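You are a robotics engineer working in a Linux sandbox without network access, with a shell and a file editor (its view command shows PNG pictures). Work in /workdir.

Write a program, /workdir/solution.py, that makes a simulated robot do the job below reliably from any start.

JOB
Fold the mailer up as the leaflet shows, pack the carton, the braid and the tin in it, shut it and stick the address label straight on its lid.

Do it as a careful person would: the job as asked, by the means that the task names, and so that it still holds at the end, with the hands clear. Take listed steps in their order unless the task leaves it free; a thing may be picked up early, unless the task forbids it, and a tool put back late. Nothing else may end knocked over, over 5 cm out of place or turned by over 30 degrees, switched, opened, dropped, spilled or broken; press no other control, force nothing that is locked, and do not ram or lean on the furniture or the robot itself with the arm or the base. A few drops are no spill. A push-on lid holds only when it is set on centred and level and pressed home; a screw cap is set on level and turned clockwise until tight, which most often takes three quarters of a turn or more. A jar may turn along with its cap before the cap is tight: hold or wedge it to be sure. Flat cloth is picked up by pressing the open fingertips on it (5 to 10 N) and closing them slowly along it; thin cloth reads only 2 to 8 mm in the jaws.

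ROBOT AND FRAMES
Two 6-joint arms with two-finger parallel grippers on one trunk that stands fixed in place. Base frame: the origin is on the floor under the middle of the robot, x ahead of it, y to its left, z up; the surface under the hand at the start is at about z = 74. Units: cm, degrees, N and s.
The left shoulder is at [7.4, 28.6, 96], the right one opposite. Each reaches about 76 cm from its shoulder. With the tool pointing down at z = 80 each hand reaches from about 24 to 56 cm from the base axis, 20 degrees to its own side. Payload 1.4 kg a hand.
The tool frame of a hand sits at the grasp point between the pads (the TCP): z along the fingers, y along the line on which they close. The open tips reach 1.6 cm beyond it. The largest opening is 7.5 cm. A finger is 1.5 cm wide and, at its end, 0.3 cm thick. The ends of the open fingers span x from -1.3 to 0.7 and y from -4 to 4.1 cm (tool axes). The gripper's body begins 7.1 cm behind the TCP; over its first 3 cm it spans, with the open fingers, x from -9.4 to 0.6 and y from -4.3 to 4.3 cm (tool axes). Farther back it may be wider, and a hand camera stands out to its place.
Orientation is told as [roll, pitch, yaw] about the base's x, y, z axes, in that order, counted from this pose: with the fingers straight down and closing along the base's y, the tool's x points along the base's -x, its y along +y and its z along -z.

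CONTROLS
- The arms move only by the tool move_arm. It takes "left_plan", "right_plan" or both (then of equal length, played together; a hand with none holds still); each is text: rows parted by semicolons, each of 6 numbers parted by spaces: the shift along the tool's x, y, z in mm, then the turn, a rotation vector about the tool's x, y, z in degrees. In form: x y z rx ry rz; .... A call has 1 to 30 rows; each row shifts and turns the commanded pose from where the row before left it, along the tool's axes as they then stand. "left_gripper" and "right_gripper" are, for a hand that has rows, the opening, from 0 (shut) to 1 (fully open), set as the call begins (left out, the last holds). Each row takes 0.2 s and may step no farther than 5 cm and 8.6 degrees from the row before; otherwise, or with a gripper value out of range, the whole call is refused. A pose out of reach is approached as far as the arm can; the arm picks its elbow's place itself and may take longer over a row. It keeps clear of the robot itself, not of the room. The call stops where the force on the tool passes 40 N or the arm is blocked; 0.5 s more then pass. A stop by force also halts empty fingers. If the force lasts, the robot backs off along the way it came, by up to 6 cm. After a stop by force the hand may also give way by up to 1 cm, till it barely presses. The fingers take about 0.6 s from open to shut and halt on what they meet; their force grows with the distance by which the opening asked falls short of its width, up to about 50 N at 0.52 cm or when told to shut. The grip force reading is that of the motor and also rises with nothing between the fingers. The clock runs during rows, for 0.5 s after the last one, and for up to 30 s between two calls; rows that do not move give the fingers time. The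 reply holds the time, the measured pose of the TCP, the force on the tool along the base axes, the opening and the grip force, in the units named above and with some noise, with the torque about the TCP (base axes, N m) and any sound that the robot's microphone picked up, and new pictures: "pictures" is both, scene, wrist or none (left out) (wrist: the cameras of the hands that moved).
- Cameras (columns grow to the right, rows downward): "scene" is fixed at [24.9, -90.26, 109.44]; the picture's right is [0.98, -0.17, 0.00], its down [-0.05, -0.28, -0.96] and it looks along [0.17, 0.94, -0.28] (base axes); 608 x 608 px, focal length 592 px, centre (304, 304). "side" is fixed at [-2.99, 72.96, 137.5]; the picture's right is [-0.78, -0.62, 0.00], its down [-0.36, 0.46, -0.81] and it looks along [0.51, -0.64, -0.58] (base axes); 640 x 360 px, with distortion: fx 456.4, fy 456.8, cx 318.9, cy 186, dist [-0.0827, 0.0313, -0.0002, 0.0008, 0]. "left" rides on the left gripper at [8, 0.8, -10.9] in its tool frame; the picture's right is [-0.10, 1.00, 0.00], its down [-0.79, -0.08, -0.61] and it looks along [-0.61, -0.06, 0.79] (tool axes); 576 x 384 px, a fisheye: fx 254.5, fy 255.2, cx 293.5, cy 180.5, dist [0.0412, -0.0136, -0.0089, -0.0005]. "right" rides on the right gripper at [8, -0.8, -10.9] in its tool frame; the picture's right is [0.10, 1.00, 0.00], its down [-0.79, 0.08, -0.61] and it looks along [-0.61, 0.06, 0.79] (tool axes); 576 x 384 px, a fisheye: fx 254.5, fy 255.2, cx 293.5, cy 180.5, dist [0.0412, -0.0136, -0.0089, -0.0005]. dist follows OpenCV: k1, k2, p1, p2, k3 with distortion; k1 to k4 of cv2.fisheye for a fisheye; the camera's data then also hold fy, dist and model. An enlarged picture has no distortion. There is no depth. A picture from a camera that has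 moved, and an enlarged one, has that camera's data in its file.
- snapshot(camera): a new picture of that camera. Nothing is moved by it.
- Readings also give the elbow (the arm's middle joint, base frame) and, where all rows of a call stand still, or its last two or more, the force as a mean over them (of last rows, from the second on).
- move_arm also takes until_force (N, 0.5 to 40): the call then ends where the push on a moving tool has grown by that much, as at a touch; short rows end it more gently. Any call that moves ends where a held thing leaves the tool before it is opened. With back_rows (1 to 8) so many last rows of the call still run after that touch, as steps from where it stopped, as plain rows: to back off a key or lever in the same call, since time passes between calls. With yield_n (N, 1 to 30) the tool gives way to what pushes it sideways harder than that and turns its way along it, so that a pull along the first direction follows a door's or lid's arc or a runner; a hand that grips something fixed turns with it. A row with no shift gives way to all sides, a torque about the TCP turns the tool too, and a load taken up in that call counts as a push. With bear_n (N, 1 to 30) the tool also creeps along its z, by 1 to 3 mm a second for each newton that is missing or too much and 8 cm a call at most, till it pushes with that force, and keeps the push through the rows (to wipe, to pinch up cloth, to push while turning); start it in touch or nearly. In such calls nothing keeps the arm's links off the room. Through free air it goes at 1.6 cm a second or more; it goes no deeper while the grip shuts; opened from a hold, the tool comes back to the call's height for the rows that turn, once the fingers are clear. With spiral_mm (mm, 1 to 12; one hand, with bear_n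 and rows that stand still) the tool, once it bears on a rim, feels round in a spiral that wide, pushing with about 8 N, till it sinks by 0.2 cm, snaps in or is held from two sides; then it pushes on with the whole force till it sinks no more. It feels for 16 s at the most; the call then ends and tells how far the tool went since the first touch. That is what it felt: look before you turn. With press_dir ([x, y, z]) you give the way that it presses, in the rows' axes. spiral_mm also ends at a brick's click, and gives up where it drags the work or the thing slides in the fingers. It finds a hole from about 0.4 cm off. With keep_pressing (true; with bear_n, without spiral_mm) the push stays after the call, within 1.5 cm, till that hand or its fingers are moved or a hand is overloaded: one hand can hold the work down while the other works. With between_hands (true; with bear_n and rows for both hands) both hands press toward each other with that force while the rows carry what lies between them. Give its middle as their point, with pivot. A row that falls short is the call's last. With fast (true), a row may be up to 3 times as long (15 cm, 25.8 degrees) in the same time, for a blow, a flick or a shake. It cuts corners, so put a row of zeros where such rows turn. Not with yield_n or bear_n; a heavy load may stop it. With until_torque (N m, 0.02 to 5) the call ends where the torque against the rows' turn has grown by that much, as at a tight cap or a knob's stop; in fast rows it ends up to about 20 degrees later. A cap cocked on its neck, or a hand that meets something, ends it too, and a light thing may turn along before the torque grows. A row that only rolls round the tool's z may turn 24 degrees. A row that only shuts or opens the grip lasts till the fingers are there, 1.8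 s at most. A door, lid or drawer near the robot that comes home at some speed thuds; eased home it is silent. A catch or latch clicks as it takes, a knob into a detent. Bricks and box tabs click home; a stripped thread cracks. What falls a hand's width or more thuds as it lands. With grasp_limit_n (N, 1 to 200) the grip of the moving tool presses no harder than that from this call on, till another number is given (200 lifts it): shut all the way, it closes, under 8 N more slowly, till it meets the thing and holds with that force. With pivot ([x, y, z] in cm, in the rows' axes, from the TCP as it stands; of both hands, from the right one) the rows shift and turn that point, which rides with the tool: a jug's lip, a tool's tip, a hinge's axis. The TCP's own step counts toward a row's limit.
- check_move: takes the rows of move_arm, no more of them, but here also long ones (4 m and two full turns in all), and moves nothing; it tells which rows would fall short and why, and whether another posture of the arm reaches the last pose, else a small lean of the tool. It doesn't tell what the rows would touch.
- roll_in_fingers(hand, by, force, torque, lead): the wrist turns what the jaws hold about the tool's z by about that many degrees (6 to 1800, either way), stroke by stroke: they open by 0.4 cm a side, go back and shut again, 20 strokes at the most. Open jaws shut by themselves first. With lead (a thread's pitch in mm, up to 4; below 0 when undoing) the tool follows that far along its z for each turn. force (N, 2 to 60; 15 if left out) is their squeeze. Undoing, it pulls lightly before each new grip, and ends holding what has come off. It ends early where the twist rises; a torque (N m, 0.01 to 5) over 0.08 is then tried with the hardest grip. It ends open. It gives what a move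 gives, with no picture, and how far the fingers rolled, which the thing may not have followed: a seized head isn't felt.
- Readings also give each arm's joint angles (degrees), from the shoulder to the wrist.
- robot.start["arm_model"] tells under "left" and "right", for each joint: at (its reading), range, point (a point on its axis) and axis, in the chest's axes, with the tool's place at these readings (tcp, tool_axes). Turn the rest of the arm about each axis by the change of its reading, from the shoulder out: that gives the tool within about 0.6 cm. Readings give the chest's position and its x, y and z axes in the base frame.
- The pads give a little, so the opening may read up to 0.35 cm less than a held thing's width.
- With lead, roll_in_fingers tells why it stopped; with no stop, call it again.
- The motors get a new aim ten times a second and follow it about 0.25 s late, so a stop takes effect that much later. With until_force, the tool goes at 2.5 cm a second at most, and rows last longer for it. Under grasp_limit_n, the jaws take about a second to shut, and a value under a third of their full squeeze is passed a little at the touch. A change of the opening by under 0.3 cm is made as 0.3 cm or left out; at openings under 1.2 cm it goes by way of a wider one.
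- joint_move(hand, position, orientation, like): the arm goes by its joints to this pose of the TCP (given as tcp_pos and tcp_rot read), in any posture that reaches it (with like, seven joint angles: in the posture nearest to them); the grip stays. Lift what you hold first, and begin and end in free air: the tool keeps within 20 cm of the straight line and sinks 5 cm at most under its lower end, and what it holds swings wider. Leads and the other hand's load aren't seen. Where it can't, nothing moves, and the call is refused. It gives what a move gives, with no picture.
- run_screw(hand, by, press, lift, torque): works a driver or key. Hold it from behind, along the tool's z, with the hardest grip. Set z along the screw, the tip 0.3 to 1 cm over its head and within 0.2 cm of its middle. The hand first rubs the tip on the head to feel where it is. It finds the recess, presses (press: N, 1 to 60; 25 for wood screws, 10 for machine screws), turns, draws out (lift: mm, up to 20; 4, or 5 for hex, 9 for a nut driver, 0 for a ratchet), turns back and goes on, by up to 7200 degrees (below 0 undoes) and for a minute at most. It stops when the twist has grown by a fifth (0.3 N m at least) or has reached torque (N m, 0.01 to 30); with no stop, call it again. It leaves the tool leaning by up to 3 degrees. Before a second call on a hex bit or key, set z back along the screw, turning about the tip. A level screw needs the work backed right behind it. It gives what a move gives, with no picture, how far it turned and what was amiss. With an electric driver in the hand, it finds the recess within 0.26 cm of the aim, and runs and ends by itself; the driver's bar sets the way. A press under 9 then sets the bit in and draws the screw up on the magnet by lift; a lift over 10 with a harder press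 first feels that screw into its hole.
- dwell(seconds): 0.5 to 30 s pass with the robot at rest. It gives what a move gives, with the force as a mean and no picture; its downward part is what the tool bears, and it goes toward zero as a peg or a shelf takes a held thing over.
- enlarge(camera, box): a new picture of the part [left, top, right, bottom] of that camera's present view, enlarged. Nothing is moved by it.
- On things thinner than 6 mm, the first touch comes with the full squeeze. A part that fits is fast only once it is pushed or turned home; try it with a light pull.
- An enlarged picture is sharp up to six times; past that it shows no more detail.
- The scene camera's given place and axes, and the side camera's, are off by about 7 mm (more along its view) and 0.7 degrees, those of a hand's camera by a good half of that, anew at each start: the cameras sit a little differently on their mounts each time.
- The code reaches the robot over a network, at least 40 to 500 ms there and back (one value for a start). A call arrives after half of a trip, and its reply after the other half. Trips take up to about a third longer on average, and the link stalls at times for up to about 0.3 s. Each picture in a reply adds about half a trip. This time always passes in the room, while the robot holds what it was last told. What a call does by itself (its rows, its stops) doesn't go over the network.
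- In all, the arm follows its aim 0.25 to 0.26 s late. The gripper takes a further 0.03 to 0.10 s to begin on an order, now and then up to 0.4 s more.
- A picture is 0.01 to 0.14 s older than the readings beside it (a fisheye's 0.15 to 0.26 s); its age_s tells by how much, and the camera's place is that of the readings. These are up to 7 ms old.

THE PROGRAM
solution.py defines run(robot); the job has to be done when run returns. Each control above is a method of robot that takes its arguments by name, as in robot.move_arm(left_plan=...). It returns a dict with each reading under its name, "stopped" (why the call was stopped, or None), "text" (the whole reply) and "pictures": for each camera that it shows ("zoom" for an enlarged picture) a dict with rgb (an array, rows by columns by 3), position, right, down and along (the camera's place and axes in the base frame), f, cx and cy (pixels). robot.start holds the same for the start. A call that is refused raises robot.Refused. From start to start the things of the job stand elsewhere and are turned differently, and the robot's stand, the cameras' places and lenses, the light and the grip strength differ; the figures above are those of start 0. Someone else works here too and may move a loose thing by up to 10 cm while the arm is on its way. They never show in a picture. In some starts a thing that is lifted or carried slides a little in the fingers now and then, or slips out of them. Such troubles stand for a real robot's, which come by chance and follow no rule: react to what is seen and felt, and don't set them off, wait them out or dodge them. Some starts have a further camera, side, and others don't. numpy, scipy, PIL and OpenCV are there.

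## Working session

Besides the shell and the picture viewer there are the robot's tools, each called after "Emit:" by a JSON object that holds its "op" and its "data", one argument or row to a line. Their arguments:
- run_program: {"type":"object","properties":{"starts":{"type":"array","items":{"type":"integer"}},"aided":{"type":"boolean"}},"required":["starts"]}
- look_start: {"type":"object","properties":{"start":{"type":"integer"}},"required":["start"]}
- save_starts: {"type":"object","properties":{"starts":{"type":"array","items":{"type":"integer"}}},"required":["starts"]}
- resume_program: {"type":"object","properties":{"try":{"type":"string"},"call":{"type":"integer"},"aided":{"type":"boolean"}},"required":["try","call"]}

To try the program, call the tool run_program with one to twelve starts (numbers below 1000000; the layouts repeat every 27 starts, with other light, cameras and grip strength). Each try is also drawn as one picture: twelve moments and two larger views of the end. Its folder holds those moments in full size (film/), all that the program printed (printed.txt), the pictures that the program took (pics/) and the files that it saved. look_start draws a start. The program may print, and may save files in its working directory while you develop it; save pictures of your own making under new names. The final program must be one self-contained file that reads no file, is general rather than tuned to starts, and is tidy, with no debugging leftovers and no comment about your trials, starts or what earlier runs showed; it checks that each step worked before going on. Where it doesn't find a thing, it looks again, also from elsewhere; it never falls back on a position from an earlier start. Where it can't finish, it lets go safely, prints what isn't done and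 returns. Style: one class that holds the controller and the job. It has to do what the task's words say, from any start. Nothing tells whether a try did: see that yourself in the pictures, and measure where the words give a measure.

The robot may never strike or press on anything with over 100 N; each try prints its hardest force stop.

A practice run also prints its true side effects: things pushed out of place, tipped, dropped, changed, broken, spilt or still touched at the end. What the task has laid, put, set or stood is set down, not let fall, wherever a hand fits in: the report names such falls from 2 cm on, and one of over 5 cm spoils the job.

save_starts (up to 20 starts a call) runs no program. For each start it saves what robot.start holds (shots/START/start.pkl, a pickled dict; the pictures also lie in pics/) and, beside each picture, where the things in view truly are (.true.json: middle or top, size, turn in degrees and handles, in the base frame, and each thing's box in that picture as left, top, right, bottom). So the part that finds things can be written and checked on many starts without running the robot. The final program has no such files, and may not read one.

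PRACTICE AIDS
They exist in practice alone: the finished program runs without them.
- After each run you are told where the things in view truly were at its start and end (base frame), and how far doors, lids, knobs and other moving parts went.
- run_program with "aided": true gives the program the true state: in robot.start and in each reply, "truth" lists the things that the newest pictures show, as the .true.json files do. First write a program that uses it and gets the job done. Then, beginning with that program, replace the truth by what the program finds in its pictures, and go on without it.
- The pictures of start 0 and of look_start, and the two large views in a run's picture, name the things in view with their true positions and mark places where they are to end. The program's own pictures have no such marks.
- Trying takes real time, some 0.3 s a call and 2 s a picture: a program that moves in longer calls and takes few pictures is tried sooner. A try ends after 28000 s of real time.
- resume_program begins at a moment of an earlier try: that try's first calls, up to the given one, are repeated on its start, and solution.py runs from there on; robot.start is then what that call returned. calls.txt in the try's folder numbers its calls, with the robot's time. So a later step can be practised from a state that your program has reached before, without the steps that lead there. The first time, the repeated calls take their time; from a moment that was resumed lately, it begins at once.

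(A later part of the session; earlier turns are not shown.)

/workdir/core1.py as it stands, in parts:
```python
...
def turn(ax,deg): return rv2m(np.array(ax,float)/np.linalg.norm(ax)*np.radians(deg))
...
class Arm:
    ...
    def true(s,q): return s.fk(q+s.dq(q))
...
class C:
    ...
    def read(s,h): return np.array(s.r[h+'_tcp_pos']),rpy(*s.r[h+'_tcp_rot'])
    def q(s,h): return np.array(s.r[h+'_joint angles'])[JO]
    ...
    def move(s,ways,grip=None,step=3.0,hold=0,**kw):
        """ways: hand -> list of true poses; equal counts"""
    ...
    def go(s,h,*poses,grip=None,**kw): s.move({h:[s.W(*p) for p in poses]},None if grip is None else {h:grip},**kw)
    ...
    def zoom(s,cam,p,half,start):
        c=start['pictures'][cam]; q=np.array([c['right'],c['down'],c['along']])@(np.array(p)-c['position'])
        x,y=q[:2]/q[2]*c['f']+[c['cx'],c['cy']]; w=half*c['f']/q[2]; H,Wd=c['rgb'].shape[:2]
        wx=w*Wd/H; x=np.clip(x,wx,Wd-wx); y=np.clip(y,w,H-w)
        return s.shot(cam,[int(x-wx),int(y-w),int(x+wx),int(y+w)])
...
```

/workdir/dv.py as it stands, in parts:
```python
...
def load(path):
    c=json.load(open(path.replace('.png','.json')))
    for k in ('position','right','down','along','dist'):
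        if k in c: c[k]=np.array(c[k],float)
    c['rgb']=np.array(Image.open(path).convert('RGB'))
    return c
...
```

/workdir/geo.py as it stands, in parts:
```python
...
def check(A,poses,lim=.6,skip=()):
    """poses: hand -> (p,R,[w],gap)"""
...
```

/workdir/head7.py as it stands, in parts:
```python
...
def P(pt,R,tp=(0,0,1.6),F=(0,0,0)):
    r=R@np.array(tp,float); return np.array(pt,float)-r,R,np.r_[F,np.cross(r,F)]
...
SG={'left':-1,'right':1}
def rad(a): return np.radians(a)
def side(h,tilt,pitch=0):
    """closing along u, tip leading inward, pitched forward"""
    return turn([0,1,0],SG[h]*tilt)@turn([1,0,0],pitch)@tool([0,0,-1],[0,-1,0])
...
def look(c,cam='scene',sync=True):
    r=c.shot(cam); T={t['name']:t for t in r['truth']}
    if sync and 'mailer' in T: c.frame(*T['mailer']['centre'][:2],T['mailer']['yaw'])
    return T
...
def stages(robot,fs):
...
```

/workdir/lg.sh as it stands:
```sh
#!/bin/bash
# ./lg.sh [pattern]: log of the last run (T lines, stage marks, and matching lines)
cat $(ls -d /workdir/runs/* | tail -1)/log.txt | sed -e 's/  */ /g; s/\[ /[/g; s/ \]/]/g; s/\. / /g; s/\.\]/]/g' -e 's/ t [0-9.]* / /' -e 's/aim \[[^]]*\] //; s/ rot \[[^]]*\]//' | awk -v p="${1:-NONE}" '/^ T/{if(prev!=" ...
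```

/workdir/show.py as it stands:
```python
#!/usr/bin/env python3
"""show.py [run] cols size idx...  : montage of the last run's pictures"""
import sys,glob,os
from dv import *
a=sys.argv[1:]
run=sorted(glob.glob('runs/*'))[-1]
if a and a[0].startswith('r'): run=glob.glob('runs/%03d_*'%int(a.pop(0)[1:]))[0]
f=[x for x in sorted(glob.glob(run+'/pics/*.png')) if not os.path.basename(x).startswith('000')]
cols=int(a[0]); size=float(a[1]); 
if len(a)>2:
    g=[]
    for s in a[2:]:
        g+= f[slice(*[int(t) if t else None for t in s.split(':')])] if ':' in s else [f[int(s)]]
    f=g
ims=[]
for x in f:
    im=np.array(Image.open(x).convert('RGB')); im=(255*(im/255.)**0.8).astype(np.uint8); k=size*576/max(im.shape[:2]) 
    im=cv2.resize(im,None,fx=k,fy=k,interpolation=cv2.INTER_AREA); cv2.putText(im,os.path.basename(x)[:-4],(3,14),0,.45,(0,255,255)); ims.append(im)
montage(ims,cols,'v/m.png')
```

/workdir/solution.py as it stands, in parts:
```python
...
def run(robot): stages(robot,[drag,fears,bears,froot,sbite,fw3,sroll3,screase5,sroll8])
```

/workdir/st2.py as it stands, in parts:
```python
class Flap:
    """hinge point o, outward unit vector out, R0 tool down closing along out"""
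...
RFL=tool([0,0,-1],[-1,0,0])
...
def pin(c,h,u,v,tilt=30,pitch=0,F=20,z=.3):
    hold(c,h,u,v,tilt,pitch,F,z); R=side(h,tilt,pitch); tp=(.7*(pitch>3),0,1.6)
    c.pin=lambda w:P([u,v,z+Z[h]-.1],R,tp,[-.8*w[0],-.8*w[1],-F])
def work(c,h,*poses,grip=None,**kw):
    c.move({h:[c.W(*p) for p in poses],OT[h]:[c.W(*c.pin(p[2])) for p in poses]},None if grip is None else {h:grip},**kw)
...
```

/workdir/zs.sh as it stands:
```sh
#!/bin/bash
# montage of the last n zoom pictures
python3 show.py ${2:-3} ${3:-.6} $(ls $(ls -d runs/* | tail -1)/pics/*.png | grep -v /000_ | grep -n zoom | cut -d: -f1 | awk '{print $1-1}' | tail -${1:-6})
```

```bash
cd /workdir && cat geo.py; cat blank0.py; cat dv.py; ls start0 start0/pics pics | head -50
```

```text
"""offline clearance checker (mailer frame)"""
exec(open('/workdir/core1.py').read()); exec(open('/workdir/head7.py').read())
from scipy.spatial import cKDTree
mir=lambda p:[(u,v) for u,v in p]+[(-u,v) for u,v in p[::-1]]
fl=lambda p,a,b:[(a*u,b*v) for u,v in p]
EAR=[(9,5.45),(13.4,5.45),(13.65,5.7),(13.65,10.7),(11,12.15),(9,12.2)]
PAN={'base':(None,0,0,mir([(9.33,-5.15),(9.33,5.15)])),
 'fw':('base',(0,-5.15),(-1,0),mir([(9,-5.15),(9,-12.4)])),'bw':('base',(0,5.15),(1,0),mir([(9,5.15),(9,12.41)])),
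 'lid':('bw',(0,12.41),(1,0),mir([(8.19,12.41),(8.19,22.33)])),'tuck':('lid',(0,22.33),(1,0),mir([(7.7,22.33),(7.7,27),(7.45,28),(6.7,28.75),(5.7,29)]))}
for n,g in (('r',1),('l',-1)):
    PAN[n+'fe']=('fw',(9*g,0),(0,-g),fl(EAR,g,-1)); PAN[n+'be']=('bw',(9*g,0),(0,-g),fl(EAR,g,1))
    PAN[n+'ow']=('base',(9.33*g,0),(0,-g),fl([(9.33,-5.3),(16.64,-5.3),(16.64,5.3),(9.33,5.3)],g,1))
    PAN[n+'wt']=(n+'ow',(16.64*g,0),(0,-g),fl([(16.64,-4.9),(17.3,-4.9),(17.3,4.9),(16.64,4.9)],g,1))
    PAN[n+'iw']=(n+'wt',(17.3*g,0),(0,-g),fl([(17.3,-4.9),(24.3,-4.65),(24.3,4.65),(17.3,4.9)],g,1))
    PAN[n+'wg']=('lid',(8.19*g,0),(0,-g),fl([(8.19,12.6),(9.6,12.85),(11,13.5),(12.7,14.9),(14.45,16.8),(14.45,19.5),(8.19,21.5)],g,1))
def panels(A):
    T={}
    for k,(par,o,ax,poly) in PAN.items():
        if par is None: T[k]=(np.eye(3),np.array([0,0,.15])); continue
        Q=turn([*ax,0],A.get(k,0)); o=np.array([*o,0.]); R,t=T[par]; T[k]=(R@Q,t+R@(o-Q@o))
    return T
def pdist(X,k,T):
    R,t=T[k]; Y=(X-t)@R; poly=np.array(PAN[k][3],float); a=poly; b=np.roll(poly,-1,0); d=b-a; L=(d*d).sum(1)+1e-9
    w=Y[:,None,:2]-a; s=np.clip((w*d).sum(2)/L,0,1); e=np.linalg.norm(w-s[...,None]*d,axis=2).min(1)
    cr=d[:,0]*w[...,1]-d[:,1]*w[...,0]; ins=(cr>=-1e-9).all(1)|(cr<=1e-9).all(1)
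    return np.where(ins,np.abs(Y[:,2])-.15,np.hypot(e,np.maximum(0,np.abs(Y[:,2])-.15)))
def seg(a,b,st=.3): a,b=np.array(a,float),np.array(b,float); return np.linspace(a,b,int(np.linalg.norm(b-a)/st)+2)
def finger():
    Pn=[]
    for z in np.r_[np.arange(1.55,-6.3,-.3),-6.3]:
        x0=np.interp(-z,[-1.55,2.6,4.2,5.2],[-.6,-4.3,-6.5,-9.4]); t=np.interp(-z,[-1.55,1.2,5.3],[.2,.65,2.3]); t2=.2+(t-.2)*.4
        Pn+=[seg([.7,0,z],[x0,0,z],.4),seg([.7,0,z],[.7,t,z]),seg([.7,t,z],[max(x0,-2),t,z],.4),seg([max(x0,-2),t,z],[x0,t2,z],.4)]
    return np.vstack(Pn)
FING=finger()
def boxpts(lo,hi,st=.5):
    g=np.stack(np.meshgrid(*[np.linspace(a,b,int((b-a)/st)+2) for a,b in zip(lo,hi)]),-1).reshape(-1,3)
    return g[(np.isclose(g,lo)|np.isclose(g,hi)).any(1)]
def cyl(a,b,r,st=.7):
    a,b=np.array(a,float),np.array(b,float); d=unit(b-a); u=unit(np.cross(d,[.3,.5,.81])); v=np.cross(d,u); t=np.linspace(0,6.283,int(6.283*r/st)+4)
    ring=np.cos(t)[:,None]*u+np.sin(t)[:,None]*v
    return np.vstack([(seg(a,b,st)[:,None]+r*ring).reshape(-1,3)]+[e+r*k*ring for e in (a,b) for k in (.3,.65)])
PLATE=boxpts([-9.4,-4.3,-8.7],[.7,4.3,-6.3]); BODY=cyl([-4.4,0,-8.7],[-4.4,0,-19],2.9)
ST=pickle.load(open('/workdir/shots/7/start.pkl','rb')); ARM={h:Arm(ST['arm_model'][h],np.array(ST['chest position'])) for h in HANDS}
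O=np.array([38.5,3.4,74.]); B=turn([0,0,1],-90)
def hand(h,p,R,gap=0):
    a=ARM[h]; best=None
    for q0 in (a.at,a.at*[0,1,1,1,1,0]):
        q,e=a.ik(O+B@p,B@R,q0,80)
        if best is None or e<best[1]: best=q,e
        if e<.1: break
    q,e=best; _,_,A,Pt=a.fk(q,True); A=A@B; Pt=(Pt-O)@B; y=.8*-SG[h]
    f=lambda X:p+X@R.T
    w=p+R@[-4.4,0,-16.6]; out=unit(np.cross(A[3],R[:,2])); out*=np.sign(out@(Pt[3]-Pt[2])) if abs(out@unit(Pt[3]-Pt[2]))>.1 else 1
    parts=dict(f1=f(FING+[0,gap/2,0]),f2=f(FING*[1,-1,1]-[0,gap/2,0]),plate=f(PLATE),body=f(BODY),cam=f(np.r_[boxpts([7,y-1.3,-13.5],[10,y+1.3,-10.4]),cyl([-2,0,-12],[8,y,-12],.5)]),
        motor=cyl(w,w+unit(Pt[4]-w)*8.5,2.9),wrist=cyl(w+unit(Pt[4]-w)*4,Pt[3],2.8),fore=cyl(Pt[3],Pt[2],3.5,1.5))
    return parts,q,e
def check(A,poses,lim=.6,skip=()):
    """poses: hand -> (p,R,[w],gap)"""
    T=panels(A); out=[]; H={}
    for h,ps in poses.items():
        parts,q,e=hand(h,ps[0],ps[1],ps[-1] if np.isscalar(ps[-1]) else 0); H[h]=parts; a=ARM[h]
        m=np.minimum(q-a.lim[:,0],a.lim[:,1]-q)
        if e>.1 or m.min()<4: out.append(f'{h[0]}:IK e={e:.1f} j{m.argmin()}={q[m.argmin()]:.0f}')
        for n,X in parts.items():
            if X[:,2].min()<lim and n[0]!='f': out.append(f'{h[0]}.{n}-table {X[:,2].min():.1f}')
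            Wd=O+X@B.T; d=np.hypot(np.maximum(0,Wd[:,0]-14.5),np.maximum(0,np.abs(Wd[:,2]-85.75)-2.75)).min()
            if d<4: out.append(f'{h[0]}.{n}-beam {d:.1f}')
            for k in PAN:
                d=pdist(X,k,T).min()
                if d<lim and k not in skip: out.append(f'{h[0]}.{n}-{k} {d:.1f}')
    if len(H)==2:
        d=min((cKDTree(X).query(Y)[0].min(),n,m) for n,X in H['left'].items() for m,Y in H['right'].items()); out.append('LR %.1f %s-%s'%d)
    return ', '.join(out)
def draw(A,poses,path='/workdir/v/m.png',s=7):
    T=panels(A); ims=[]
    X={h:np.vstack(list(hand(h,ps[0],ps[1],ps[-1] if np.isscalar(ps[-1]) else 0)[0].values())) for h,ps in poses.items()}
    for M,o in (([[1,0,0],[0,0,-1]],(200,300)),([[0,1,0],[0,0,-1]],(200,300)),([[1,0,0],[0,-1,0]],(200,190))):
        im=np.full((330,400,3),255,np.uint8); pr=lambda Y:np.int32(Y@np.array(M).T*s+o)
        for h,Y in X.items():
            q=pr(Y); q=q[(q[:,0]>=0)&(q[:,0]<400)&(q[:,1]>=0)&(q[:,1]<330)]; im[q[:,1],q[:,0]]=(200,0,0) if h=='left' else (0,130,0)
        for k in PAN: R,t=T[k]; cv2.polylines(im,[pr(np.c_[PAN[k][3],np.zeros(len(PAN[k][3]))]@R.T+t)],True,(0,90,220))
        ims.append(im)
    cv2.imwrite(path,np.hstack(ims))
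exec(open('/workdir/st1.py').read()); exec(open('/workdir/st2.py').read())
import numpy as np
# half outline (u>=0) from the front notch round to the tuck's middle
HALF=[(0,-11.35),(0.55,-11.5),(0.95,-11.85),(1.1,-12.4),(8.98,-12.4),(8.98,-12.2),(11.0,-12.15),(13.65,-10.7),(13.65,-5.7),(13.4,-5.45),(9.3,-5.45),(9.3,-5.3),
(16.64,-5.3),(16.64,-4.9),(17.3,-4.9),(24.3,-4.65),(24.3,-0.9),(24.6,-0.8),(24.6,0.8),(24.3,0.9),(24.3,4.65),(17.3,4.9),(16.64,4.9),(16.64,5.3),(9.3,5.3),(9.3,5.45),
(13.4,5.45),(13.65,5.7),(13.65,10.7),(11.0,12.15),(8.98,12.2),(8.98,12.41),(8.2,12.41),(8.2,12.6),(9.6,12.85),(11,13.5),(12.7,14.9),(14.45,16.8),(14.45,19.5),(8.2,21.5),(8.2,22.33),(7.7,22.33),(7.7,27),(7.45,28),(6.7,28.75),(5.7,29),(0,29)]
OUT=np.array(HALF+[(-u,v) for u,v in HALF[-2:0:-1]])
"""dev helpers"""
import json,glob,pickle,numpy as np,cv2
from PIL import Image
def load(path):
    c=json.load(open(path.replace('.png','.json')))
    for k in ('position','right','down','along','dist'):
        if k in c: c[k]=np.array(c[k],float)
    c['rgb']=np.array(Image.open(path).convert('RGB'))
    return c
def project(c,P):
    P=np.asarray(P,float); R=np.array([c['right'],c['down'],c['along']])
    q=(P-c['position'])@R.T
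    fy=c.get('fy',c['f']); m=c.get('model')
    x,y,z=q[...,0],q[...,1],q[...,2]
    if m=='fisheye':
        r=np.hypot(x,y)+1e-12; th=np.arctan2(r,z); k=c['dist']; t2=th*th
        s=th*(1+t2*(k[0]+t2*(k[1]+t2*(k[2]+t2*k[3]))))/r
        a,b=x*s,y*s
    else:
        a,b=x/z,y/z
        if m=='radial':
            k=c['dist']; r2=a*a+b*b; g=1+r2*(k[0]+r2*(k[1]+r2*k[4]))
            a,b=a*g+2*k[2]*a*b+k[3]*(r2+2*a*a), b*g+k[2]*(r2+2*b*b)+2*k[3]*a*b
    return np.stack([a*c['f']+c['cx'],b*fy+c['cy']],-1)
def truth(s):
    T={}
    for f in glob.glob(f'shots/{s}/pics/*.true.json'):
        for t in json.load(open(f))['things']: T[t['name']]=t
    return T
def rect(c,centre,yaw,z,ur,vr,ppc=20):
    u=np.arange(ur[0],ur[1],1/ppc); v=np.arange(vr[1],vr[0],-1/ppc)
    U,V=np.meshgrid(u,v); a=np.radians(yaw)
    P=np.stack([centre[0]+U*np.cos(a)-V*np.sin(a),centre[1]+U*np.sin(a)+V*np.cos(a),U*0+z],-1)
    p=project(c,P).astype(np.float32)
    return cv2.remap(c['rgb'],p[...,0],p[...,1],cv2.INTER_CUBIC)
def montage(ims,cols,out,size=None):
    ims=[Image.fromarray(i) if isinstance(i,np.ndarray) else (Image.open(i).convert('RGB') if isinstance(i,str) else i) for i in ims]
    if size: ims=[i.resize((int(i.width*size),int(i.height*size)),Image.LANCZOS) for i in ims]
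    w=max(i.width for i in ims); h=max(i.height for i in ims)
    W=Image.new('RGB',(cols*w,((len(ims)+cols-1)//cols)*h))
    for k,i in enumerate(ims): W.paste(i,((k%cols)*w,(k//cols)*h))
    W.save(out)
pics:

start0:
pics

start0/pics:
000_left.json
000_left.png
000_right.json
000_right.png
000_scene.json
000_scene.png
000_side.json
000_side.png
```

View /workdir/start0/pics/000_scene.png

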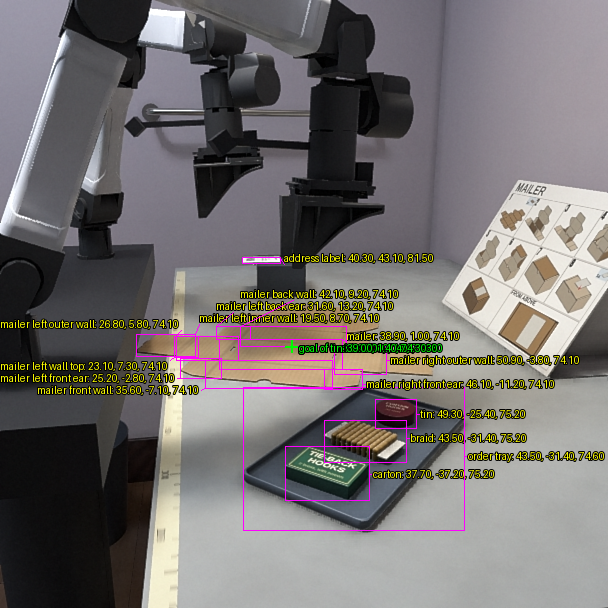

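```bash
cd /workdir && ls v | head -60; ls runs | tail -12; ls runs/031_start7 runs/031_start7/film; cat runs/031_start7/printed.txt | head; python3 -c "
import json
d=json.load(open('shots/0/pics/'+sorted([f for f in __import__('os').listdir('shots/0/pics') if 'scene.true' in f])[0]))
for t in d['things']: print(t)
print({k:v for k,v in d.items() if k!='things'})
"
```

```text
m.png
027_start7
028_start7
029_start7
030_start7
031_start7
032_start7
033_start7
034_start7
035_start7
036_start7
037_start7
038_start7
runs/031_start7:
calls.txt
ck5.pkl
ck6.pkl
film
film.png
log.txt
pics
printed.txt
shots.pkl
solution.py
stiff.pkl

runs/031_start7/film:
00_149s.png
01_157s.png
02_166s.png
03_166s.png
04_177s.png
05_186s.png
06_196s.png
07_207s.png
08_220s.png
09_220s.png
10_234s.png
11_244s.png
{'name': 'mailer', 'centre': [38.9, 1.0, 74.1], 'size': [18.6, 10.3, 0.3], 'yaw': -22.0, 'tilt': 0, 'foot_top_z': [74.0, 74.3], 'box': [219, 339, 342, 369]}
{'name': 'carton', 'centre': [37.7, -37.2, 75.2], 'size': [7.5, 4.8, 1.6], 'yaw': -42.0, 'tilt': 0, 'foot_top_z': [74.4, 76.0], 'box': [285, 446, 369, 500]}
{'name': 'mailer inside', 'top': [39.0, 1.4, 74.3], 'size': [14.2, 7.6], 'yaw': -22.0}
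{'name': 'braid', 'centre': [43.5, -31.4, 75.2], 'size': [8.5, 4.8, 1.6], 'yaw': -49.0, 'tilt': 0, 'foot_top_z': [74.4, 76.0], 'box': [324, 420, 406, 462]}
{'name': 'tin', 'centre': [49.3, -25.4, 75.2], 'size': [5.1, 5.1, 1.6], 'yaw': -37.0, 'tilt': 0, 'foot_top_z': [74.4, 76.0], 'box': [375, 399, 416, 428]}
{'name': 'address label', 'centre': [40.3, 43.1, 81.5], 'size': [6.0, 8.5, 0.0], 'yaw': -97.0, 'tilt': 0, 'foot_top_z': [81.4, 81.6], 'box': [242, 257, 280, 263]}
{'name': 'mailer left outer wall', 'centre': [26.8, 5.8, 74.1], 'moves': 'turns', 'axis': [0.37, 0.93, 0.0], 'pivot': [30.2, 4.5, 74.1], 'now': -0.0, 'shut_open': [90.0, 0.0], 'box': [176, 336, 238, 360]}
{'name': 'order tray', 'centre': [43.5, -31.4, 74.6], 'size': [15.0, 27.0, 1.2], 'yaw': -45.0, 'tilt': 0, 'foot_top_z': [74.0, 75.2], 'box': [243, 387, 464, 530]}
{'name': 'mailer left wall top', 'centre': [23.1, 7.3, 74.1], 'moves': 'turns', 'axis': [0.37, 0.93, 0.0], 'pivot': [23.4, 7.2, 74.1], 'now': -0.0, 'shut_open': [90.0, 0.0], 'box': [174, 336, 198, 357]}
{'name': 'mailer left front ear', 'centre': [25.2, -2.8, 74.1], 'handles': [[23.8, -1.9, 74.1]], 'moves': 'turns', 'axis': [0.37, 0.93, 0.0], 'pivot': [27.2, -3.9, 74.1], 'now': -0.0, 'shut_open': [90.0, 0.0], 'box': [180, 358, 221, 378]}
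{'name': 'mailer right front ear', 'centre': [46.1, -11.2, 74.1], 'handles': [[47.8, -11.4, 74.1]], 'moves': 'turns', 'axis': [-0.37, -0.93, 0.0], 'pivot': [43.9, -10.5, 74.1], 'now': -0.0, 'shut_open': [90.0, 0.0], 'box': [324, 369, 362, 389]}
{'name': 'mailer front wall', 'centre': [35.6, -7.1, 74.1], 'moves': 'turns', 'axis': [-0.93, 0.37, 0.0], 'pivot': [36.9, -3.7, 74.1], 'now': 0.0, 'shut_open': [90.0, 0.0], 'box': [205, 360, 332, 388]}
{'name': 'mailer left inner wall', 'centre': [19.5, 8.7, 74.1], 'handles': [[16.8, 9.8, 74.1]], 'moves': 'turns', 'axis': [0.37, 0.93, 0.0], 'pivot': [22.8, 7.4, 74.1], 'now': -0.0, 'shut_open': [90.0, 0.0], 'box': [136, 334, 195, 356]}
{'name': 'mailer left back ear', 'centre': [31.6, 13.2, 74.1], 'handles': [[29.9, 13.5, 74.1]], 'moves': 'turns', 'axis': [0.37, 0.93, 0.0], 'pivot': [33.8, 12.6, 74.1], 'now': 0.0, 'shut_open': [90.0, 0.0], 'box': [216, 326, 250, 339]}
{'name': 'mailer back wall', 'centre': [42.1, 9.2, 74.1], 'moves': 'turns', 'axis': [0.93, -0.37, 0.0], 'pivot': [40.8, 5.8, 74.1], 'now': -0.0, 'shut_open': [90.0, 0.0], 'box': [240, 326, 346, 346]}
{'name': 'mailer right outer wall', 'centre': [50.9, -3.8, 74.1], 'moves': 'turns', 'axis': [-0.37, -0.93, 0.0], 'pivot': [47.5, -2.4, 74.1], 'now': -0.0, 'shut_open': [90.0, 0.0], 'box': [334, 346, 386, 374]}
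{'time_s': 0.0}
```

```bash
cd /workdir && python3 - <<'E'
import json,glob
H={}
for f in glob.glob('shots/*/pics/*.true.json'):
    for t in json.load(open(f))['things']:
        H.setdefault(t['name'],[0,0,None]); H[t['name']][0]+=1; H[t['name']][1]+='handles' in t; H[t['name']][2]=t.get('shut_open')
for k,v in sorted(H.items()): print(k,v)
E
cat > t.py <<'E'
exec(open('geo.py').read())
E4=dict(rfe=91,lfe=91,rbe=91,lbe=91)
def ear(a,pitch,S=4.5,d=3.2,g=1,h='right'):
    Q=turn([1,0,0],a); q=Q@[0,S,d]; return P([g*9,5.15+q[1],.15+q[2]],side(h,0,pitch),(0,0,.6))+(.3,)
print('back wall by ear')
for pin_ in ((-1,1,18,30),(-2,2,15,35)):
  u,v,t,p=pin_; L=P([u,v,.3],side('left',t,p),(.7,0,1.6))+(0,)
  for a,pi in ((0,0),(22,22),(45,45),(70,45),(90,45)):
    print(pin_,a,check(dict(E4,fw=33,bw=a,riw=20),dict(left=L,right=ear(a,pi)),skip=('base','rbe')))
print('front sweep left')
RL=turn([0,1,0],-32)@RFL
fl_=Flap('left',[-5,-5.15,0],[0,-1,0],7.25,RL)
Rp=P([1,0,.3],side('right',20))+(0,)
for a,r,t in ((25,8.5,20),(25,6.2,20),(50,6.2,20),(90,6.2,15),(90,4.5,0)):
    print(a,check(dict(E4,fw=max(a+2,33),bw=38,riw=20),dict(left=fl_.pose(a,r,tilt=t)+(4.5,),right=Rp),skip=('base',)))
print('roll')
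L=P([-5,-5.15,4.6],RL)+(.3,)
def pose(u,z,tilt,gap,v=-2):
    R=side('right',tilt); return P([u,v,z],R,(0,-np.sign(R[0,1])*(gap/2+.2),1.6))+(gap,)
for A,ps in ((dict(row=45,riw=20),pose(18.5,9,45,0)),(dict(row=90,rwt=10,riw=20),pose(9.3,10.5,35,5.3)),(dict(row=90,rwt=50,riw=25),pose(6.3,9.2,25,5.3)),(dict(row=90,rwt=80,riw=25),pose(4.6,7.2,15,5.3)),(dict(row=90,rwt=90,riw=50),pose(4.6,3.5,0,5.3))):
    print(A,check(dict(E4,fw=90,bw=38,**A),dict(left=L,right=ps),skip=('base','fw')))
E
python3 t.py
```

```text
address label [108, 0, None]
braid [108, 0, None]
carton [108, 0, None]
label feeder [48, 0, None]
mailer [108, 0, None]
mailer back wall [72, 0, [90.0, 0.0]]
mailer front wall [84, 0, [90.0, 0.0]]
mailer inside [108, 0, None]
mailer left back ear [64, 64, [90.0, 0.0]]
mailer left front ear [96, 96, [90.0, 0.0]]
mailer left inner wall [72, 72, [90.0, 0.0]]
mailer left lid wing [28, 28, [90.0, 0.0]]
mailer left outer wall [76, 0, [90.0, 0.0]]
mailer left wall top [72, 0, [90.0, 0.0]]
mailer lid [8, 0, [90.0, 0.0]]
mailer right back ear [36, 36, [90.0, 0.0]]
mailer right front ear [80, 80, [90.0, 0.0]]
mailer right inner wall [60, 60, [90.0, 0.0]]
mailer right lid wing [16, 16, [90.0, 0.0]]
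mailer right outer wall [72, 0, [90.0, 0.0]]
mailer right wall top [64, 0, [90.0, 0.0]]
mailer tuck flap [4, 4, [90.0, 0.0]]
order tray [68, 0, None]
tin [108, 0, None]
back wall by ear
(-1, 1, 18, 30) 0 LR 6.2 plate-plate
(-1, 1, 18, 30) 22 LR 5.0 plate-plate
(-1, 1, 18, 30) 45 r.cam-rfe 0.0, LR 3.5 motor-motor
(-1, 1, 18, 30) 70 LR 3.0 motor-motor
(-1, 1, 18, 30) 90 l.f1-lid -0.1, l.f2-lid -0.1, l.plate-lid -0.1, l.plate-lwg -0.1, LR 3.4 motor-motor
(-2, 2, 15, 35) 0 LR 6.6 plate-plate
(-2, 2, 15, 35) 22 LR 5.4 plate-plate
(-2, 2, 15, 35) 45 r.cam-rfe 0.0, LR 3.6 motor-motor
(-2, 2, 15, 35) 70 LR 2.9 motor-motor
(-2, 2, 15, 35) 90 l.f1-lid -0.1, l.f2-lid -0.1, l.plate-lid -0.1, l.plate-lwg -0.1, LR 3.0 motor-motor
front sweep left
25 LR 6.5 f1-cam
25 l.f2-fw -0.0, LR 5.9 f1-cam
50 l.f2-fw -0.1, LR 6.0 f1-plate
90 l.f2-fw -0.0, LR 3.9 f1-plate
90 l.f2-fw -0.0, LR 3.3 f1-plate
roll
{'row': 45, 'riw': 20} LR 20.3 f1-f1
{'row': 90, 'rwt': 10, 'riw': 20} LR 11.2 f1-f1
{'row': 90, 'rwt': 50, 'riw': 25} r.f1-riw 0.5, LR 8.1 f1-f1
{'row': 90, 'rwt': 80, 'riw': 25} r.f1-riw 0.5, r.f2-row 0.4, LR 5.3 f1-f1
{'row': 90, 'rwt': 90, 'riw': 50} r.f1-riw 0.3, LR 4.4 f1-plate
```

```bash
cd /workdir && cat > st3.py <<'E'
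def eargrab(c,h,a0,a1,p0,p1,lim=30,S=4.5,d=3.0):
    g=SG[h]
    def pose(a,F=0):
        Q=turn([1,0,0],a); q=Q@[0,S,d]; return P([g*9,5.15+q[1],.15+q[2]],side(h,0,p0+(p1-p0)*(a-a0)/(a1-a0)),(0,0,.3),Q@[0,0,F])
    p=pose(a0)
    c.go(h,(p[0]-p[1][:,2]*7,)+p[1:],grip=.4); c.go(h,p); c.go(h,p,grip=0,hold=5,grasp_limit_n=lim)
    work(c,h,*[pose(a,3) for a in np.linspace(a0,a1,6)[1:]],step=1); look(c,h,0)
    c.go(h,pose(a1),grip=.4,hold=4,grasp_limit_n=200); p=c.aim[h]
    c.move({h:[(p[0]-p[1][:,2]*7,p[1],np.zeros(6))]}); return look(c,h)
def bw3(c):
    look(c,'right'); pin(c,'left',-1,1,18,30,F=22)
    T=eargrab(c,'right',0,50,0,38,lim=20)
    a=T['mailer back wall']['now']; T=eargrab(c,'right',a,a+55,0,38,lim=20)
    c.go('right',P([16,0,16],side('right',10))); c.held(); zoom(c,'scene',(0,0,5),16)
RL=turn([0,1,0],-32)@RFL
def fhold(c):
    h='left'; c.go(h,P([-12,-8,16],side(h,15)),P([-8,-12,14],RL),grip=.6); pin(c,'right',1,0,20,F=20); look(c,h)
    fl=Flap(h,[-5,-5.15,0],[0,-1,0],7.25,RL); pose=fl.pose; e=7.25
    c.go(h,pose(35,10,tilt=20),pose(20,8.5,tilt=20))
    work(c,h,*[pose(a,e-1,tilt=20,t=4*(a>30)) for a in (22,35,50,70)],pose(88,6.2,tilt=12,t=4),pose(90,4,tilt=0,t=4),step=1); look(c,h,0)
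    work(c,h,P([-5,-5.15,4.4],RL,(0,0,.9)),grip=0,hold=4,step=.8,grasp_limit_n=200)
    c.go(h,P([-5,-5.15,4.4],RL,(0,0,.9),[0,0,-12]),step=.8); c.held(); c.go('right',P([18,-2,16],side('right',15))); look(c,'right',0); zoom(c,'scene',(0,0,5),16)
def sroll9(c,h='right',v=-2):
    G=5.3; g=SG[h]
    def pose(u,z,tilt,gap=G):
        R=side(h,tilt); return P([g*u,v,z],R,(0,-g*np.sign(R[0,1])*(gap/2+.1),1.6))
    pol=lambda a,r,*k,o=(9.33,.15): pose(o[0]+r*np.cos(rad(a)),o[1]+r*np.sin(rad(a)),*k)
    c.go(h,pose(25.5,10,40,0),pose(25.5,1.5,40,0),grip=0); c.go(h,pose(25,.6,45,0),pose(22.5,.6,45,0),*[pol(a,13,45,0) for a in (10,20,30,45)],step=1.5); look(c,h,0)
    c.go(h,pol(50,12.8,40),grip=G/7.5,step=1)
    c.go(h,pol(65,12.5,38),pol(80,11.5,35),pol(87,10.5,35),step=1.5); look(c,h,0)
    top=(9.33,7.46)
    c.go(h,pol(100,3.1,35,o=top),pol(120,3.3,32,o=top),pol(140,3.7,27,o=top),step=1); look(c,h,0); zoom(c,'scene',(6,0,5),12)
    c.go(h,pol(160,4.2,20,o=top),pol(180,4.7,13,o=top),step=1); look(c,h,0)
    c.go(h,pose(4.5,5.5,5),pose(4.5,3.3,0),step=1); look(c,h,0); zoom(c,'scene',(6,0,5),12)
    R=side(h,0)
    c.go(h,P([g*8.2,v,3.3],R),grip=2.6/7.5,hold=3,step=.7); look(c,h,0)
    c.go(h,P([g*9,v,3.3],R),grip=0,hold=8,grasp_limit_n=30); look(c,h,0); zoom(c,'scene',(6,0,5),12)
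    c.go(h,P([g*9,v,3.3],R),grip=.4,hold=3,grasp_limit_n=200); c.go(h,P([g*9,v,12],R)); look(c,h,0); zoom(c,'scene',(6,0,5),12)
E
cat > b.sh <<'E'
#!/bin/bash
# ./b.sh "stage list"
cat core1.py head7.py st1.py st2.py st3.py > solution.py; echo "def run(robot): stages(robot,[$1])" >> solution.py
E
chmod +x b.sh; ./b.sh "drag,fears,bears,froot,sbite,fw3,bw3,fhold"; tail -1 runs/031_start7/solution.py; grep -n "==" runs/031_start7/log.txt
```

```text
def run(robot): stages(robot,[drag,fears,bears,froot,sbite,fw3,sroll3])
1:== fw3 from call 89
28:== sroll3 from call 110
44:== end at call 126
```

Emit:
{"op": "resume_program", "data": {
  "try": "031_start7",
  "call": 110,
  "aided": true
}}

```text
start 7: the program ran to its end; ended at 229 s after 4 calls; force stops 0; side effects: parcel is still touched; picture: runs/039_start7/film.png
truly, at the start (base frame, cm): mailer middle [33.7, 1.6, 74.1], turned -82.0 degrees; carton middle [42.6, -32.0, 75.2], turned 92.0 degrees; mailer inside top [34.1, 1.6, 74.3], turned -82.0 degrees; braid middle [34.4, -31.8, 75.2], turned 85.0 degrees; tin middle [26.1, -31.6, 75.2], turned 97.0 degrees; address label middle [36.9, 37.2, 81.5], turned -68.0 degrees; mailer front wall middle [25.0, 0.4, 74.1], turned to -0.0 degrees (shut 90.0, open 0.0); mailer left front ear middle [23.7, 11.6, 74.1], turned to -0.0 degrees (shut 90.0, open 0.0); mailer left outer wall middle [32.0, 14.5, 74.1], turned to -0.0 degrees (shut 90.0, open 0.0); mailer left wall top middle [31.5, 18.4, 74.1], turned to 0.0 degrees (shut 90.0, open 0.0); mailer right front ear middle [26.6, -10.7, 74.1], turned to -0.0 degrees (shut 90.0, open 0.0); mailer right wall top middle [36.0, -15.3, 74.1], turned to 0.0 degrees (shut 90.0, open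 0.0); mailer right inner wall middle [36.5, -19.1, 74.1], turned to 0.0 degrees (shut 90.0, open 0.0); mailer back wall middle [42.5, 2.7, 74.1], turned to -0.0 degrees (shut 90.0, open 0.0); mailer right outer wall middle [35.4, -11.3, 74.1], turned to -0.0 degrees (shut 90.0, open 0.0); mailer left back ear middle [40.8, 13.9, 74.1], turned to 0.0 degrees (shut 90.0, open 0.0)
truly, at the end (base frame, cm): mailer middle [38.9, 3.5, 74.1], turned -84.0 degrees; carton middle [42.6, -32.0, 75.2], turned 92.0 degrees; mailer inside top [39.3, 3.6, 74.3], turned -84.0 degrees; braid middle [34.4, -31.8, 75.2], turned 85.0 degrees; tin middle [26.1, -31.6, 75.2], turned 97.0 degrees; address label middle [36.9, 37.2, 81.5], turned -68.0 degrees; mailer back wall middle [47.7, 4.4, 74.1], turned to 0.0 degrees (shut 90.0, open 0.0); mailer front wall middle [30.8, 2.7, 76.1], turned to 32.6 degrees (shut 90.0, open 0.0); mailer left front ear middle [31.2, 11.9, 78.0], turned to 86.9 degrees (shut 90.0, open 0.0); mailer left back ear middle [46.6, 13.3, 76.4], turned to 90.1 degrees (shut 90.0, open 0.0); mailer left outer wall middle [37.6, 16.5, 74.2], turned to 0.0 degrees (shut 90.0, open 0.0); mailer right front ear middle [33.0, -6.0, 78.0], turned to 92.6 degrees (shut 90.0, open 0.0); mailer right back ear middle [48.5, -4.5, 76.4], turned to 90.1 degrees (shut 90.0, open 0.0); mailer right outer wall middle [40.3, -9.4, 74.2], turned to 0.1 degrees (shut 90.0, open 0.0); mailer left wall top middle [37.2, 20.4, 74.2], turned to 0.0 degrees (shut 90.0, open 0.0); mailer right inner wall middle [41.1, -17.2, 74.9], turned to 12.9 degrees (shut 90.0, open 0.0)
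truly, parts that move: mailer front wall turns from 90 (shut) to 0 (open) degrees: -0 at the start, -0 to 32.6 on the way, 32.6 at the end; mailer left front ear turns from 90 (shut) to 0 (open) degrees: -0 at the start, -0 to 86.9 on the way, 86.9 at the end; mailer left outer wall turns from 90 (shut) to 0 (open) degrees: -0 at the start, -0 to -0 on the way, 0 at the end; mailer left wall top turns from 90 (shut) to 0 (open) degrees: 0 at the start, 0 to 0 on the way, 0 at the end; mailer right front ear turns from 90 (shut) to 0 (open) degrees: -0 at the start, -0 to 92.6 on the way, 92.6 at the end; mailer right wall top turns from 90 (shut) to 0 (open) degrees: 0 at the start, -1 to 0 on the way, -1 at the end; mailer right inner wall turns from 90 (shut) to 0 (open) degrees: 0 at the start, 0 to 12.9 on the way, 12.9 at the end; mailer back wall turns from 90 (shut) to 0 (open) degrees: -0 at the start, -0 to -0 on the way, 0 at the end
```

```bash
cd /workdir && ./lg.sh; ./zs.sh 4 2 .8
```

```text
== bw3 from call 110
 T fw=32.6 lbe=90.1 lfe=86.9 rfe=92.6 riw=12.9 rwt=-1.0 [[38.9, 3.5, 74.1], -84.0, 0]
ERR unreachable right [49.43789246 -4.44199739 84.45] [28.55717463 69.34851938 28.12983584 78.98081888 89.98204551 22.6472295] 1.7837939147715292
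 T fw=32.6 lbe=90.1 lfe=86.9 rbe=90.1 rfe=92.6 riw=12.9 [[38.9, 3.5, 74.1], -84.0, 0]
== end at call 114
real 6.938997268676758
```

View /workdir/v/m.png

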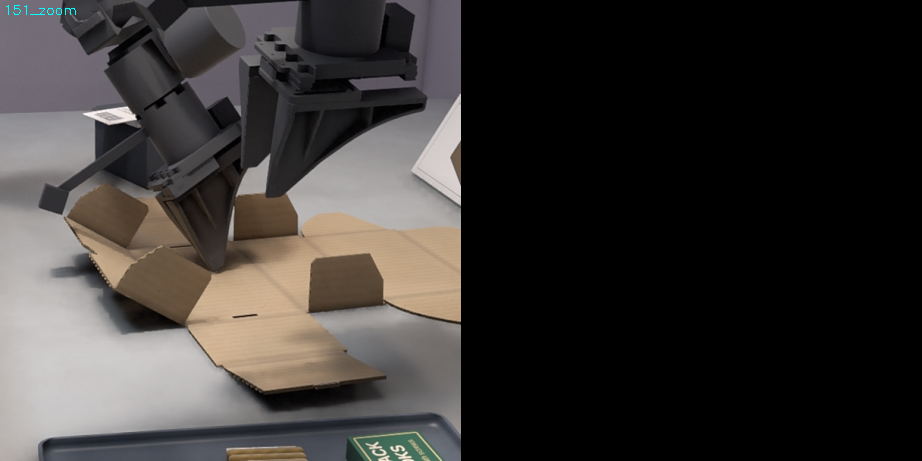

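```bash
cd /workdir && sed -i "s/T=eargrab(c,'right',0,50,0,38,lim=20)/T=eargrab(c,'right',0,50,9,41,lim=20)/; s/a,a+55,0,38,lim=20/a,a+55,3,41,lim=20/" st3.py && ./b.sh "drag,fears,bears,froot,sbite,fw3,bw3,fhold"
```

```text
(no output)
```

Emit:
{"op": "resume_program", "data": {
  "try": "031_start7",
  "call": 110,
  "aided": true
}}

```text
start 7: the program ran to its end; ended at 283 s after 37 calls; force stops 0; side effects: parcel front is still touched; picture: runs/040_start7/film.png
truly, at the start (base frame, cm): mailer middle [33.7, 1.6, 74.1], turned -82.0 degrees; carton middle [42.6, -32.0, 75.2], turned 92.0 degrees; mailer inside top [34.1, 1.6, 74.3], turned -82.0 degrees; braid middle [34.4, -31.8, 75.2], turned 85.0 degrees; tin middle [26.1, -31.6, 75.2], turned 97.0 degrees; address label middle [36.9, 37.2, 81.5], turned -68.0 degrees; mailer front wall middle [25.0, 0.4, 74.1], turned to -0.0 degrees (shut 90.0, open 0.0); mailer left front ear middle [23.7, 11.6, 74.1], turned to -0.0 degrees (shut 90.0, open 0.0); mailer left outer wall middle [32.0, 14.5, 74.1], turned to -0.0 degrees (shut 90.0, open 0.0); mailer left wall top middle [31.5, 18.4, 74.1], turned to 0.0 degrees (shut 90.0, open 0.0); mailer right front ear middle [26.6, -10.7, 74.1], turned to -0.0 degrees (shut 90.0, open 0.0); mailer right wall top middle [36.0, -15.3, 74.1], turned to 0.0 degrees (shut 90.0, open 0.0); mailer right inner wall middle [36.5, -19.1, 74.1], turned to 0.0 degrees (shut 90.0, open 0.0); mailer back wall middle [42.5, 2.7, 74.1], turned to -0.0 degrees (shut 90.0, open 0.0); mailer right outer wall middle [35.4, -11.3, 74.1], turned to -0.0 degrees (shut 90.0, open 0.0); mailer left back ear middle [40.8, 13.9, 74.1], turned to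 0.0 degrees (shut 90.0, open 0.0)
truly, at the end (base frame, cm): mailer middle [38.4, 3.1, 74.1], turned -89.0 degrees; carton middle [42.6, -32.0, 75.2], turned 92.0 degrees; mailer inside top [38.8, 3.1, 74.3], turned -89.0 degrees; braid middle [34.4, -31.8, 75.2], turned 85.0 degrees; tin middle [26.1, -31.6, 75.2], turned 97.0 degrees; address label middle [36.9, 37.2, 81.5], turned -68.0 degrees; mailer left front ear middle [35.2, 12.2, 77.7], turned to 86.9 degrees (shut 90.0, open 0.0); mailer front wall middle [33.2, 3.0, 77.8], turned to 89.6 degrees (shut 90.0, open 0.0); mailer left outer wall middle [38.0, 16.1, 74.2], turned to 0.1 degrees (shut 90.0, open 0.0); mailer left wall top middle [37.9, 20.1, 74.2], turned to 0.0 degrees (shut 90.0, open 0.0); mailer left back ear middle [46.2, 12.3, 77.2], turned to 90.1 degrees (shut 90.0, open 0.0); mailer right front ear middle [35.7, -5.8, 77.7], turned to 92.6 degrees (shut 90.0, open 0.0); mailer back wall middle [47.1, 3.4, 75.0], turned to 13.1 degrees (shut 90.0, open 0.0); mailer left inner wall middle [37.8, 24.0, 74.2], turned to -0.0 degrees (shut 90.0, open 0.0); mailer right inner wall middle [38.9, -17.7, 74.9], turned to 12.9 degrees (shut 90.0, open 0.0); mailer right wall top middle [38.8, -13.8, 74.2], turned to -1.0 degrees (shut 90.0, open 0.0)
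truly, parts that move: mailer front wall turns from 90 (shut) to 0 (open) degrees: -0 at the start, -0 to 91.6 on the way, 89.6 at the end; mailer left front ear turns from 90 (shut) to 0 (open) degrees: -0 at the start, -0 to 86.9 on the way, 86.9 at the end; mailer left outer wall turns from 90 (shut) to 0 (open) degrees: -0 at the start, -0 to 0.1 on the way, 0.1 at the end; mailer left wall top turns from 90 (shut) to 0 (open) degrees: 0 at the start, 0 to 0 on the way, 0 at the end; mailer right front ear turns from 90 (shut) to 0 (open) degrees: -0 at the start, -0 to 92.6 on the way, 92.6 at the end; mailer right wall top turns from 90 (shut) to 0 (open) degrees: 0 at the start, -1 to 0 on the way, -1 at the end; mailer right inner wall turns from 90 (shut) to 0 (open) degrees: 0 at the start, 0 to 12.9 on the way, 12.9 at the end; mailer back wall turns from 90 (shut) to 0 (open) degrees: -0 at the start, -0 to 50.4 on the way, 13.1 at the end
```

```bash
cd /workdir && ./lg.sh; ./zs.sh 4 2 .8
```

```text
== bw3 from call 110
 T fw=32.6 lbe=90.1 lfe=86.9 rfe=92.6 riw=12.9 rwt=-1.0 [[38.9, 3.5, 74.1], -84.0, 0]
117 l err [-0.59 -1.03 -1.09] F [-3 -5 29] g 0.0 
 T bw=37.0 fw=32.6 lbe=90.1 lfe=86.9 rbe=89.1 rwt=-1.0 [[38.7, 3.4, 74.1], -86.0, 0]
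120 r err [-0.23 0.12 -0.03] F [-3 4 -2] g 3.06 
 T bw=8.6 fw=32.6 lbe=90.1 lfe=86.9 rbe=89.1 rfe=92.6 rwt=-1.0 [[38.7, 3.4, 74.1], -86.0, 0]
125 l err [-0.46 -1.17 -1.06] F [-4 -6 31] g 0.0 
 T bw=50.4 fw=32.5 lbe=90.1 lfe=86.9 rbe=89.0 rfe=92.6 rwt=-1.0 [[38.3, 3.1, 74.1], -88.0, 0]
128 r err [0.13 0.14 0.19] F [-3 4 -1] g 3.06 
 T bw=11.9 fw=32.5 lbe=90.1 lfe=86.9 rbe=89.0 rfe=92.6 rwt=-1.0 [[38.3, 3.1, 74.1], -88.0, 0]
131 l err [0.02 -0.16 -0] F [-1 0 -2] g 0.0 
 T bw=12.9 fw=32.5 lbe=90.1 lfe=86.9 rbe=89.0 rfe=92.6 riw=12.9 rwt=-1.0 [[38.5, 3.1, 75.3], -88.0, 12]
== fhold from call 133
136 r err [0.63 -0.5 -0.9] F [2 3 28] g 0.0 
 T bw=13.0 fw=32.5 lbe=90.1 lfe=86.9 l=-1.1 rbe=89.0 rfe=92.6 rwt=-1.0 [[38.4, 3.1, 74.1], -88.0, 0]
139 r err [0.68 -0.81 -0.94] F [5 4 30] g 0.0 
 T bw=13.0 fw=91.6 lbe=90.1 lfe=86.9 rbe=89.0 rfe=92.6 rwt=-1.0 [[38.3, 3.1, 74.1], -88.0, 0]
144 r err [0.12 -0.1 0.16] F [-0 -0 -2] g 0.0 
 T bw=13.1 fw=89.6 lbe=90.1 lfe=86.9 rfe=92.6 riw=12.9 rwt=-1.0 [[38.4, 3.1, 74.1], -89.0, 0]
 T bw=13.1 fw=89.6 lbe=90.1 lfe=86.9 rfe=92.6 riw=12.9 rwt=-1.0 [[38.4, 3.1, 74.1], -89.0, 0]
== end at call 147
real 101.943106174469
```

View /workdir/v/m.png

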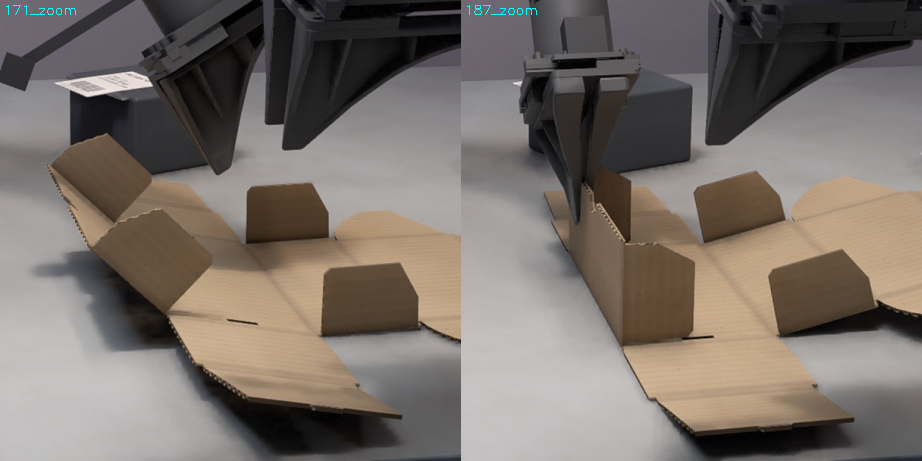

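```bash
cd /workdir
./b.sh "drag,fears,bears,froot,sbite,fw3,bw3,fhold,sroll9"
```

```text
(no output)
```

Emit:
{"op": "resume_program", "data": {
  "try": "040_start7",
  "call": 147,
  "aided": true
}}

```text
start 7: the program ran to its end; ended at 304 s after 24 calls; force stops 0; side effects: parcel front is still touched; picture: runs/041_start7/film.png
truly, at the start (base frame, cm): mailer middle [33.7, 1.6, 74.1], turned -82.0 degrees; carton middle [42.6, -32.0, 75.2], turned 92.0 degrees; mailer inside top [34.1, 1.6, 74.3], turned -82.0 degrees; braid middle [34.4, -31.8, 75.2], turned 85.0 degrees; tin middle [26.1, -31.6, 75.2], turned 97.0 degrees; address label middle [36.9, 37.2, 81.5], turned -68.0 degrees; mailer front wall middle [25.0, 0.4, 74.1], turned to -0.0 degrees (shut 90.0, open 0.0); mailer left front ear middle [23.7, 11.6, 74.1], turned to -0.0 degrees (shut 90.0, open 0.0); mailer left outer wall middle [32.0, 14.5, 74.1], turned to -0.0 degrees (shut 90.0, open 0.0); mailer left wall top middle [31.5, 18.4, 74.1], turned to 0.0 degrees (shut 90.0, open 0.0); mailer right front ear middle [26.6, -10.7, 74.1], turned to -0.0 degrees (shut 90.0, open 0.0); mailer right wall top middle [36.0, -15.3, 74.1], turned to 0.0 degrees (shut 90.0, open 0.0); mailer right inner wall middle [36.5, -19.1, 74.1], turned to 0.0 degrees (shut 90.0, open 0.0); mailer back wall middle [42.5, 2.7, 74.1], turned to -0.0 degrees (shut 90.0, open 0.0); mailer right outer wall middle [35.4, -11.3, 74.1], turned to -0.0 degrees (shut 90.0, open 0.0); mailer left back ear middle [40.8, 13.9, 74.1], turned to 0.0 degrees (shut 90.0, open 0.0)
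truly, at the end (base frame, cm): mailer middle [38.4, 3.1, 74.1], turned -88.0 degrees; carton middle [42.6, -32.0, 75.2], turned 92.0 degrees; mailer inside top [38.8, 3.2, 74.3], turned -88.0 degrees; braid middle [34.4, -31.8, 75.2], turned 85.0 degrees; tin middle [26.1, -31.6, 75.2], turned 97.0 degrees; address label middle [36.9, 37.2, 81.5], turned -68.0 degrees; mailer left front ear middle [35.2, 12.2, 77.7], turned to 86.9 degrees (shut 90.0, open 0.0); mailer front wall middle [33.2, 3.0, 77.8], turned to 89.3 degrees (shut 90.0, open 0.0); mailer right wall top middle [38.7, -5.9, 81.5], turned to 80.0 degrees (shut 90.0, open 0.0); mailer right inner wall middle [38.7, -5.5, 78.0], turned to 99.4 degrees (shut 90.0, open 0.0); mailer right front ear middle [35.8, -6.0, 77.7], turned to 89.5 degrees (shut 90.0, open 0.0); mailer right outer wall middle [38.7, -6.2, 77.8], turned to 89.7 degrees (shut 90.0, open 0.0); mailer left outer wall middle [38.0, 16.1, 74.2], turned to 0.1 degrees (shut 90.0, open 0.0); mailer left wall top middle [37.9, 20.1, 74.2], turned to 0.0 degrees (shut 90.0, open 0.0); mailer left back ear middle [46.2, 12.4, 77.2], turned to 90.1 degrees (shut 90.0, open 0.0); mailer right back ear middle [46.7, -5.6, 77.2], turned to 89.5 degrees (shut 90.0, open 0.0)
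truly, parts that move: mailer front wall turns from 90 (shut) to 0 (open) degrees: -0 at the start, -0 to 91.6 on the way, 89.3 at the end; mailer left front ear turns from 90 (shut) to 0 (open) degrees: -0 at the start, -0 to 86.9 on the way, 86.9 at the end; mailer left outer wall turns from 90 (shut) to 0 (open) degrees: -0 at the start, -0 to 0.1 on the way, 0.1 at the end; mailer left wall top turns from 90 (shut) to 0 (open) degrees: 0 at the start, 0 to 0 on the way, 0 at the end; mailer right front ear turns from 90 (shut) to 0 (open) degrees: -0 at the start, -0 to 92.6 on the way, 89.5 at the end; mailer right wall top turns from 90 (shut) to 0 (open) degrees: 0 at the start, -1 to 98.8 on the way, 80 at the end; mailer right inner wall turns from 90 (shut) to 0 (open) degrees: 0 at the start, 0 to 109.3 on the way, 99.4 at the end; mailer back wall turns from 90 (shut) to 0 (open) degrees: -0 at the start, -0 to 50.4 on the way, 13.1 at the end
```

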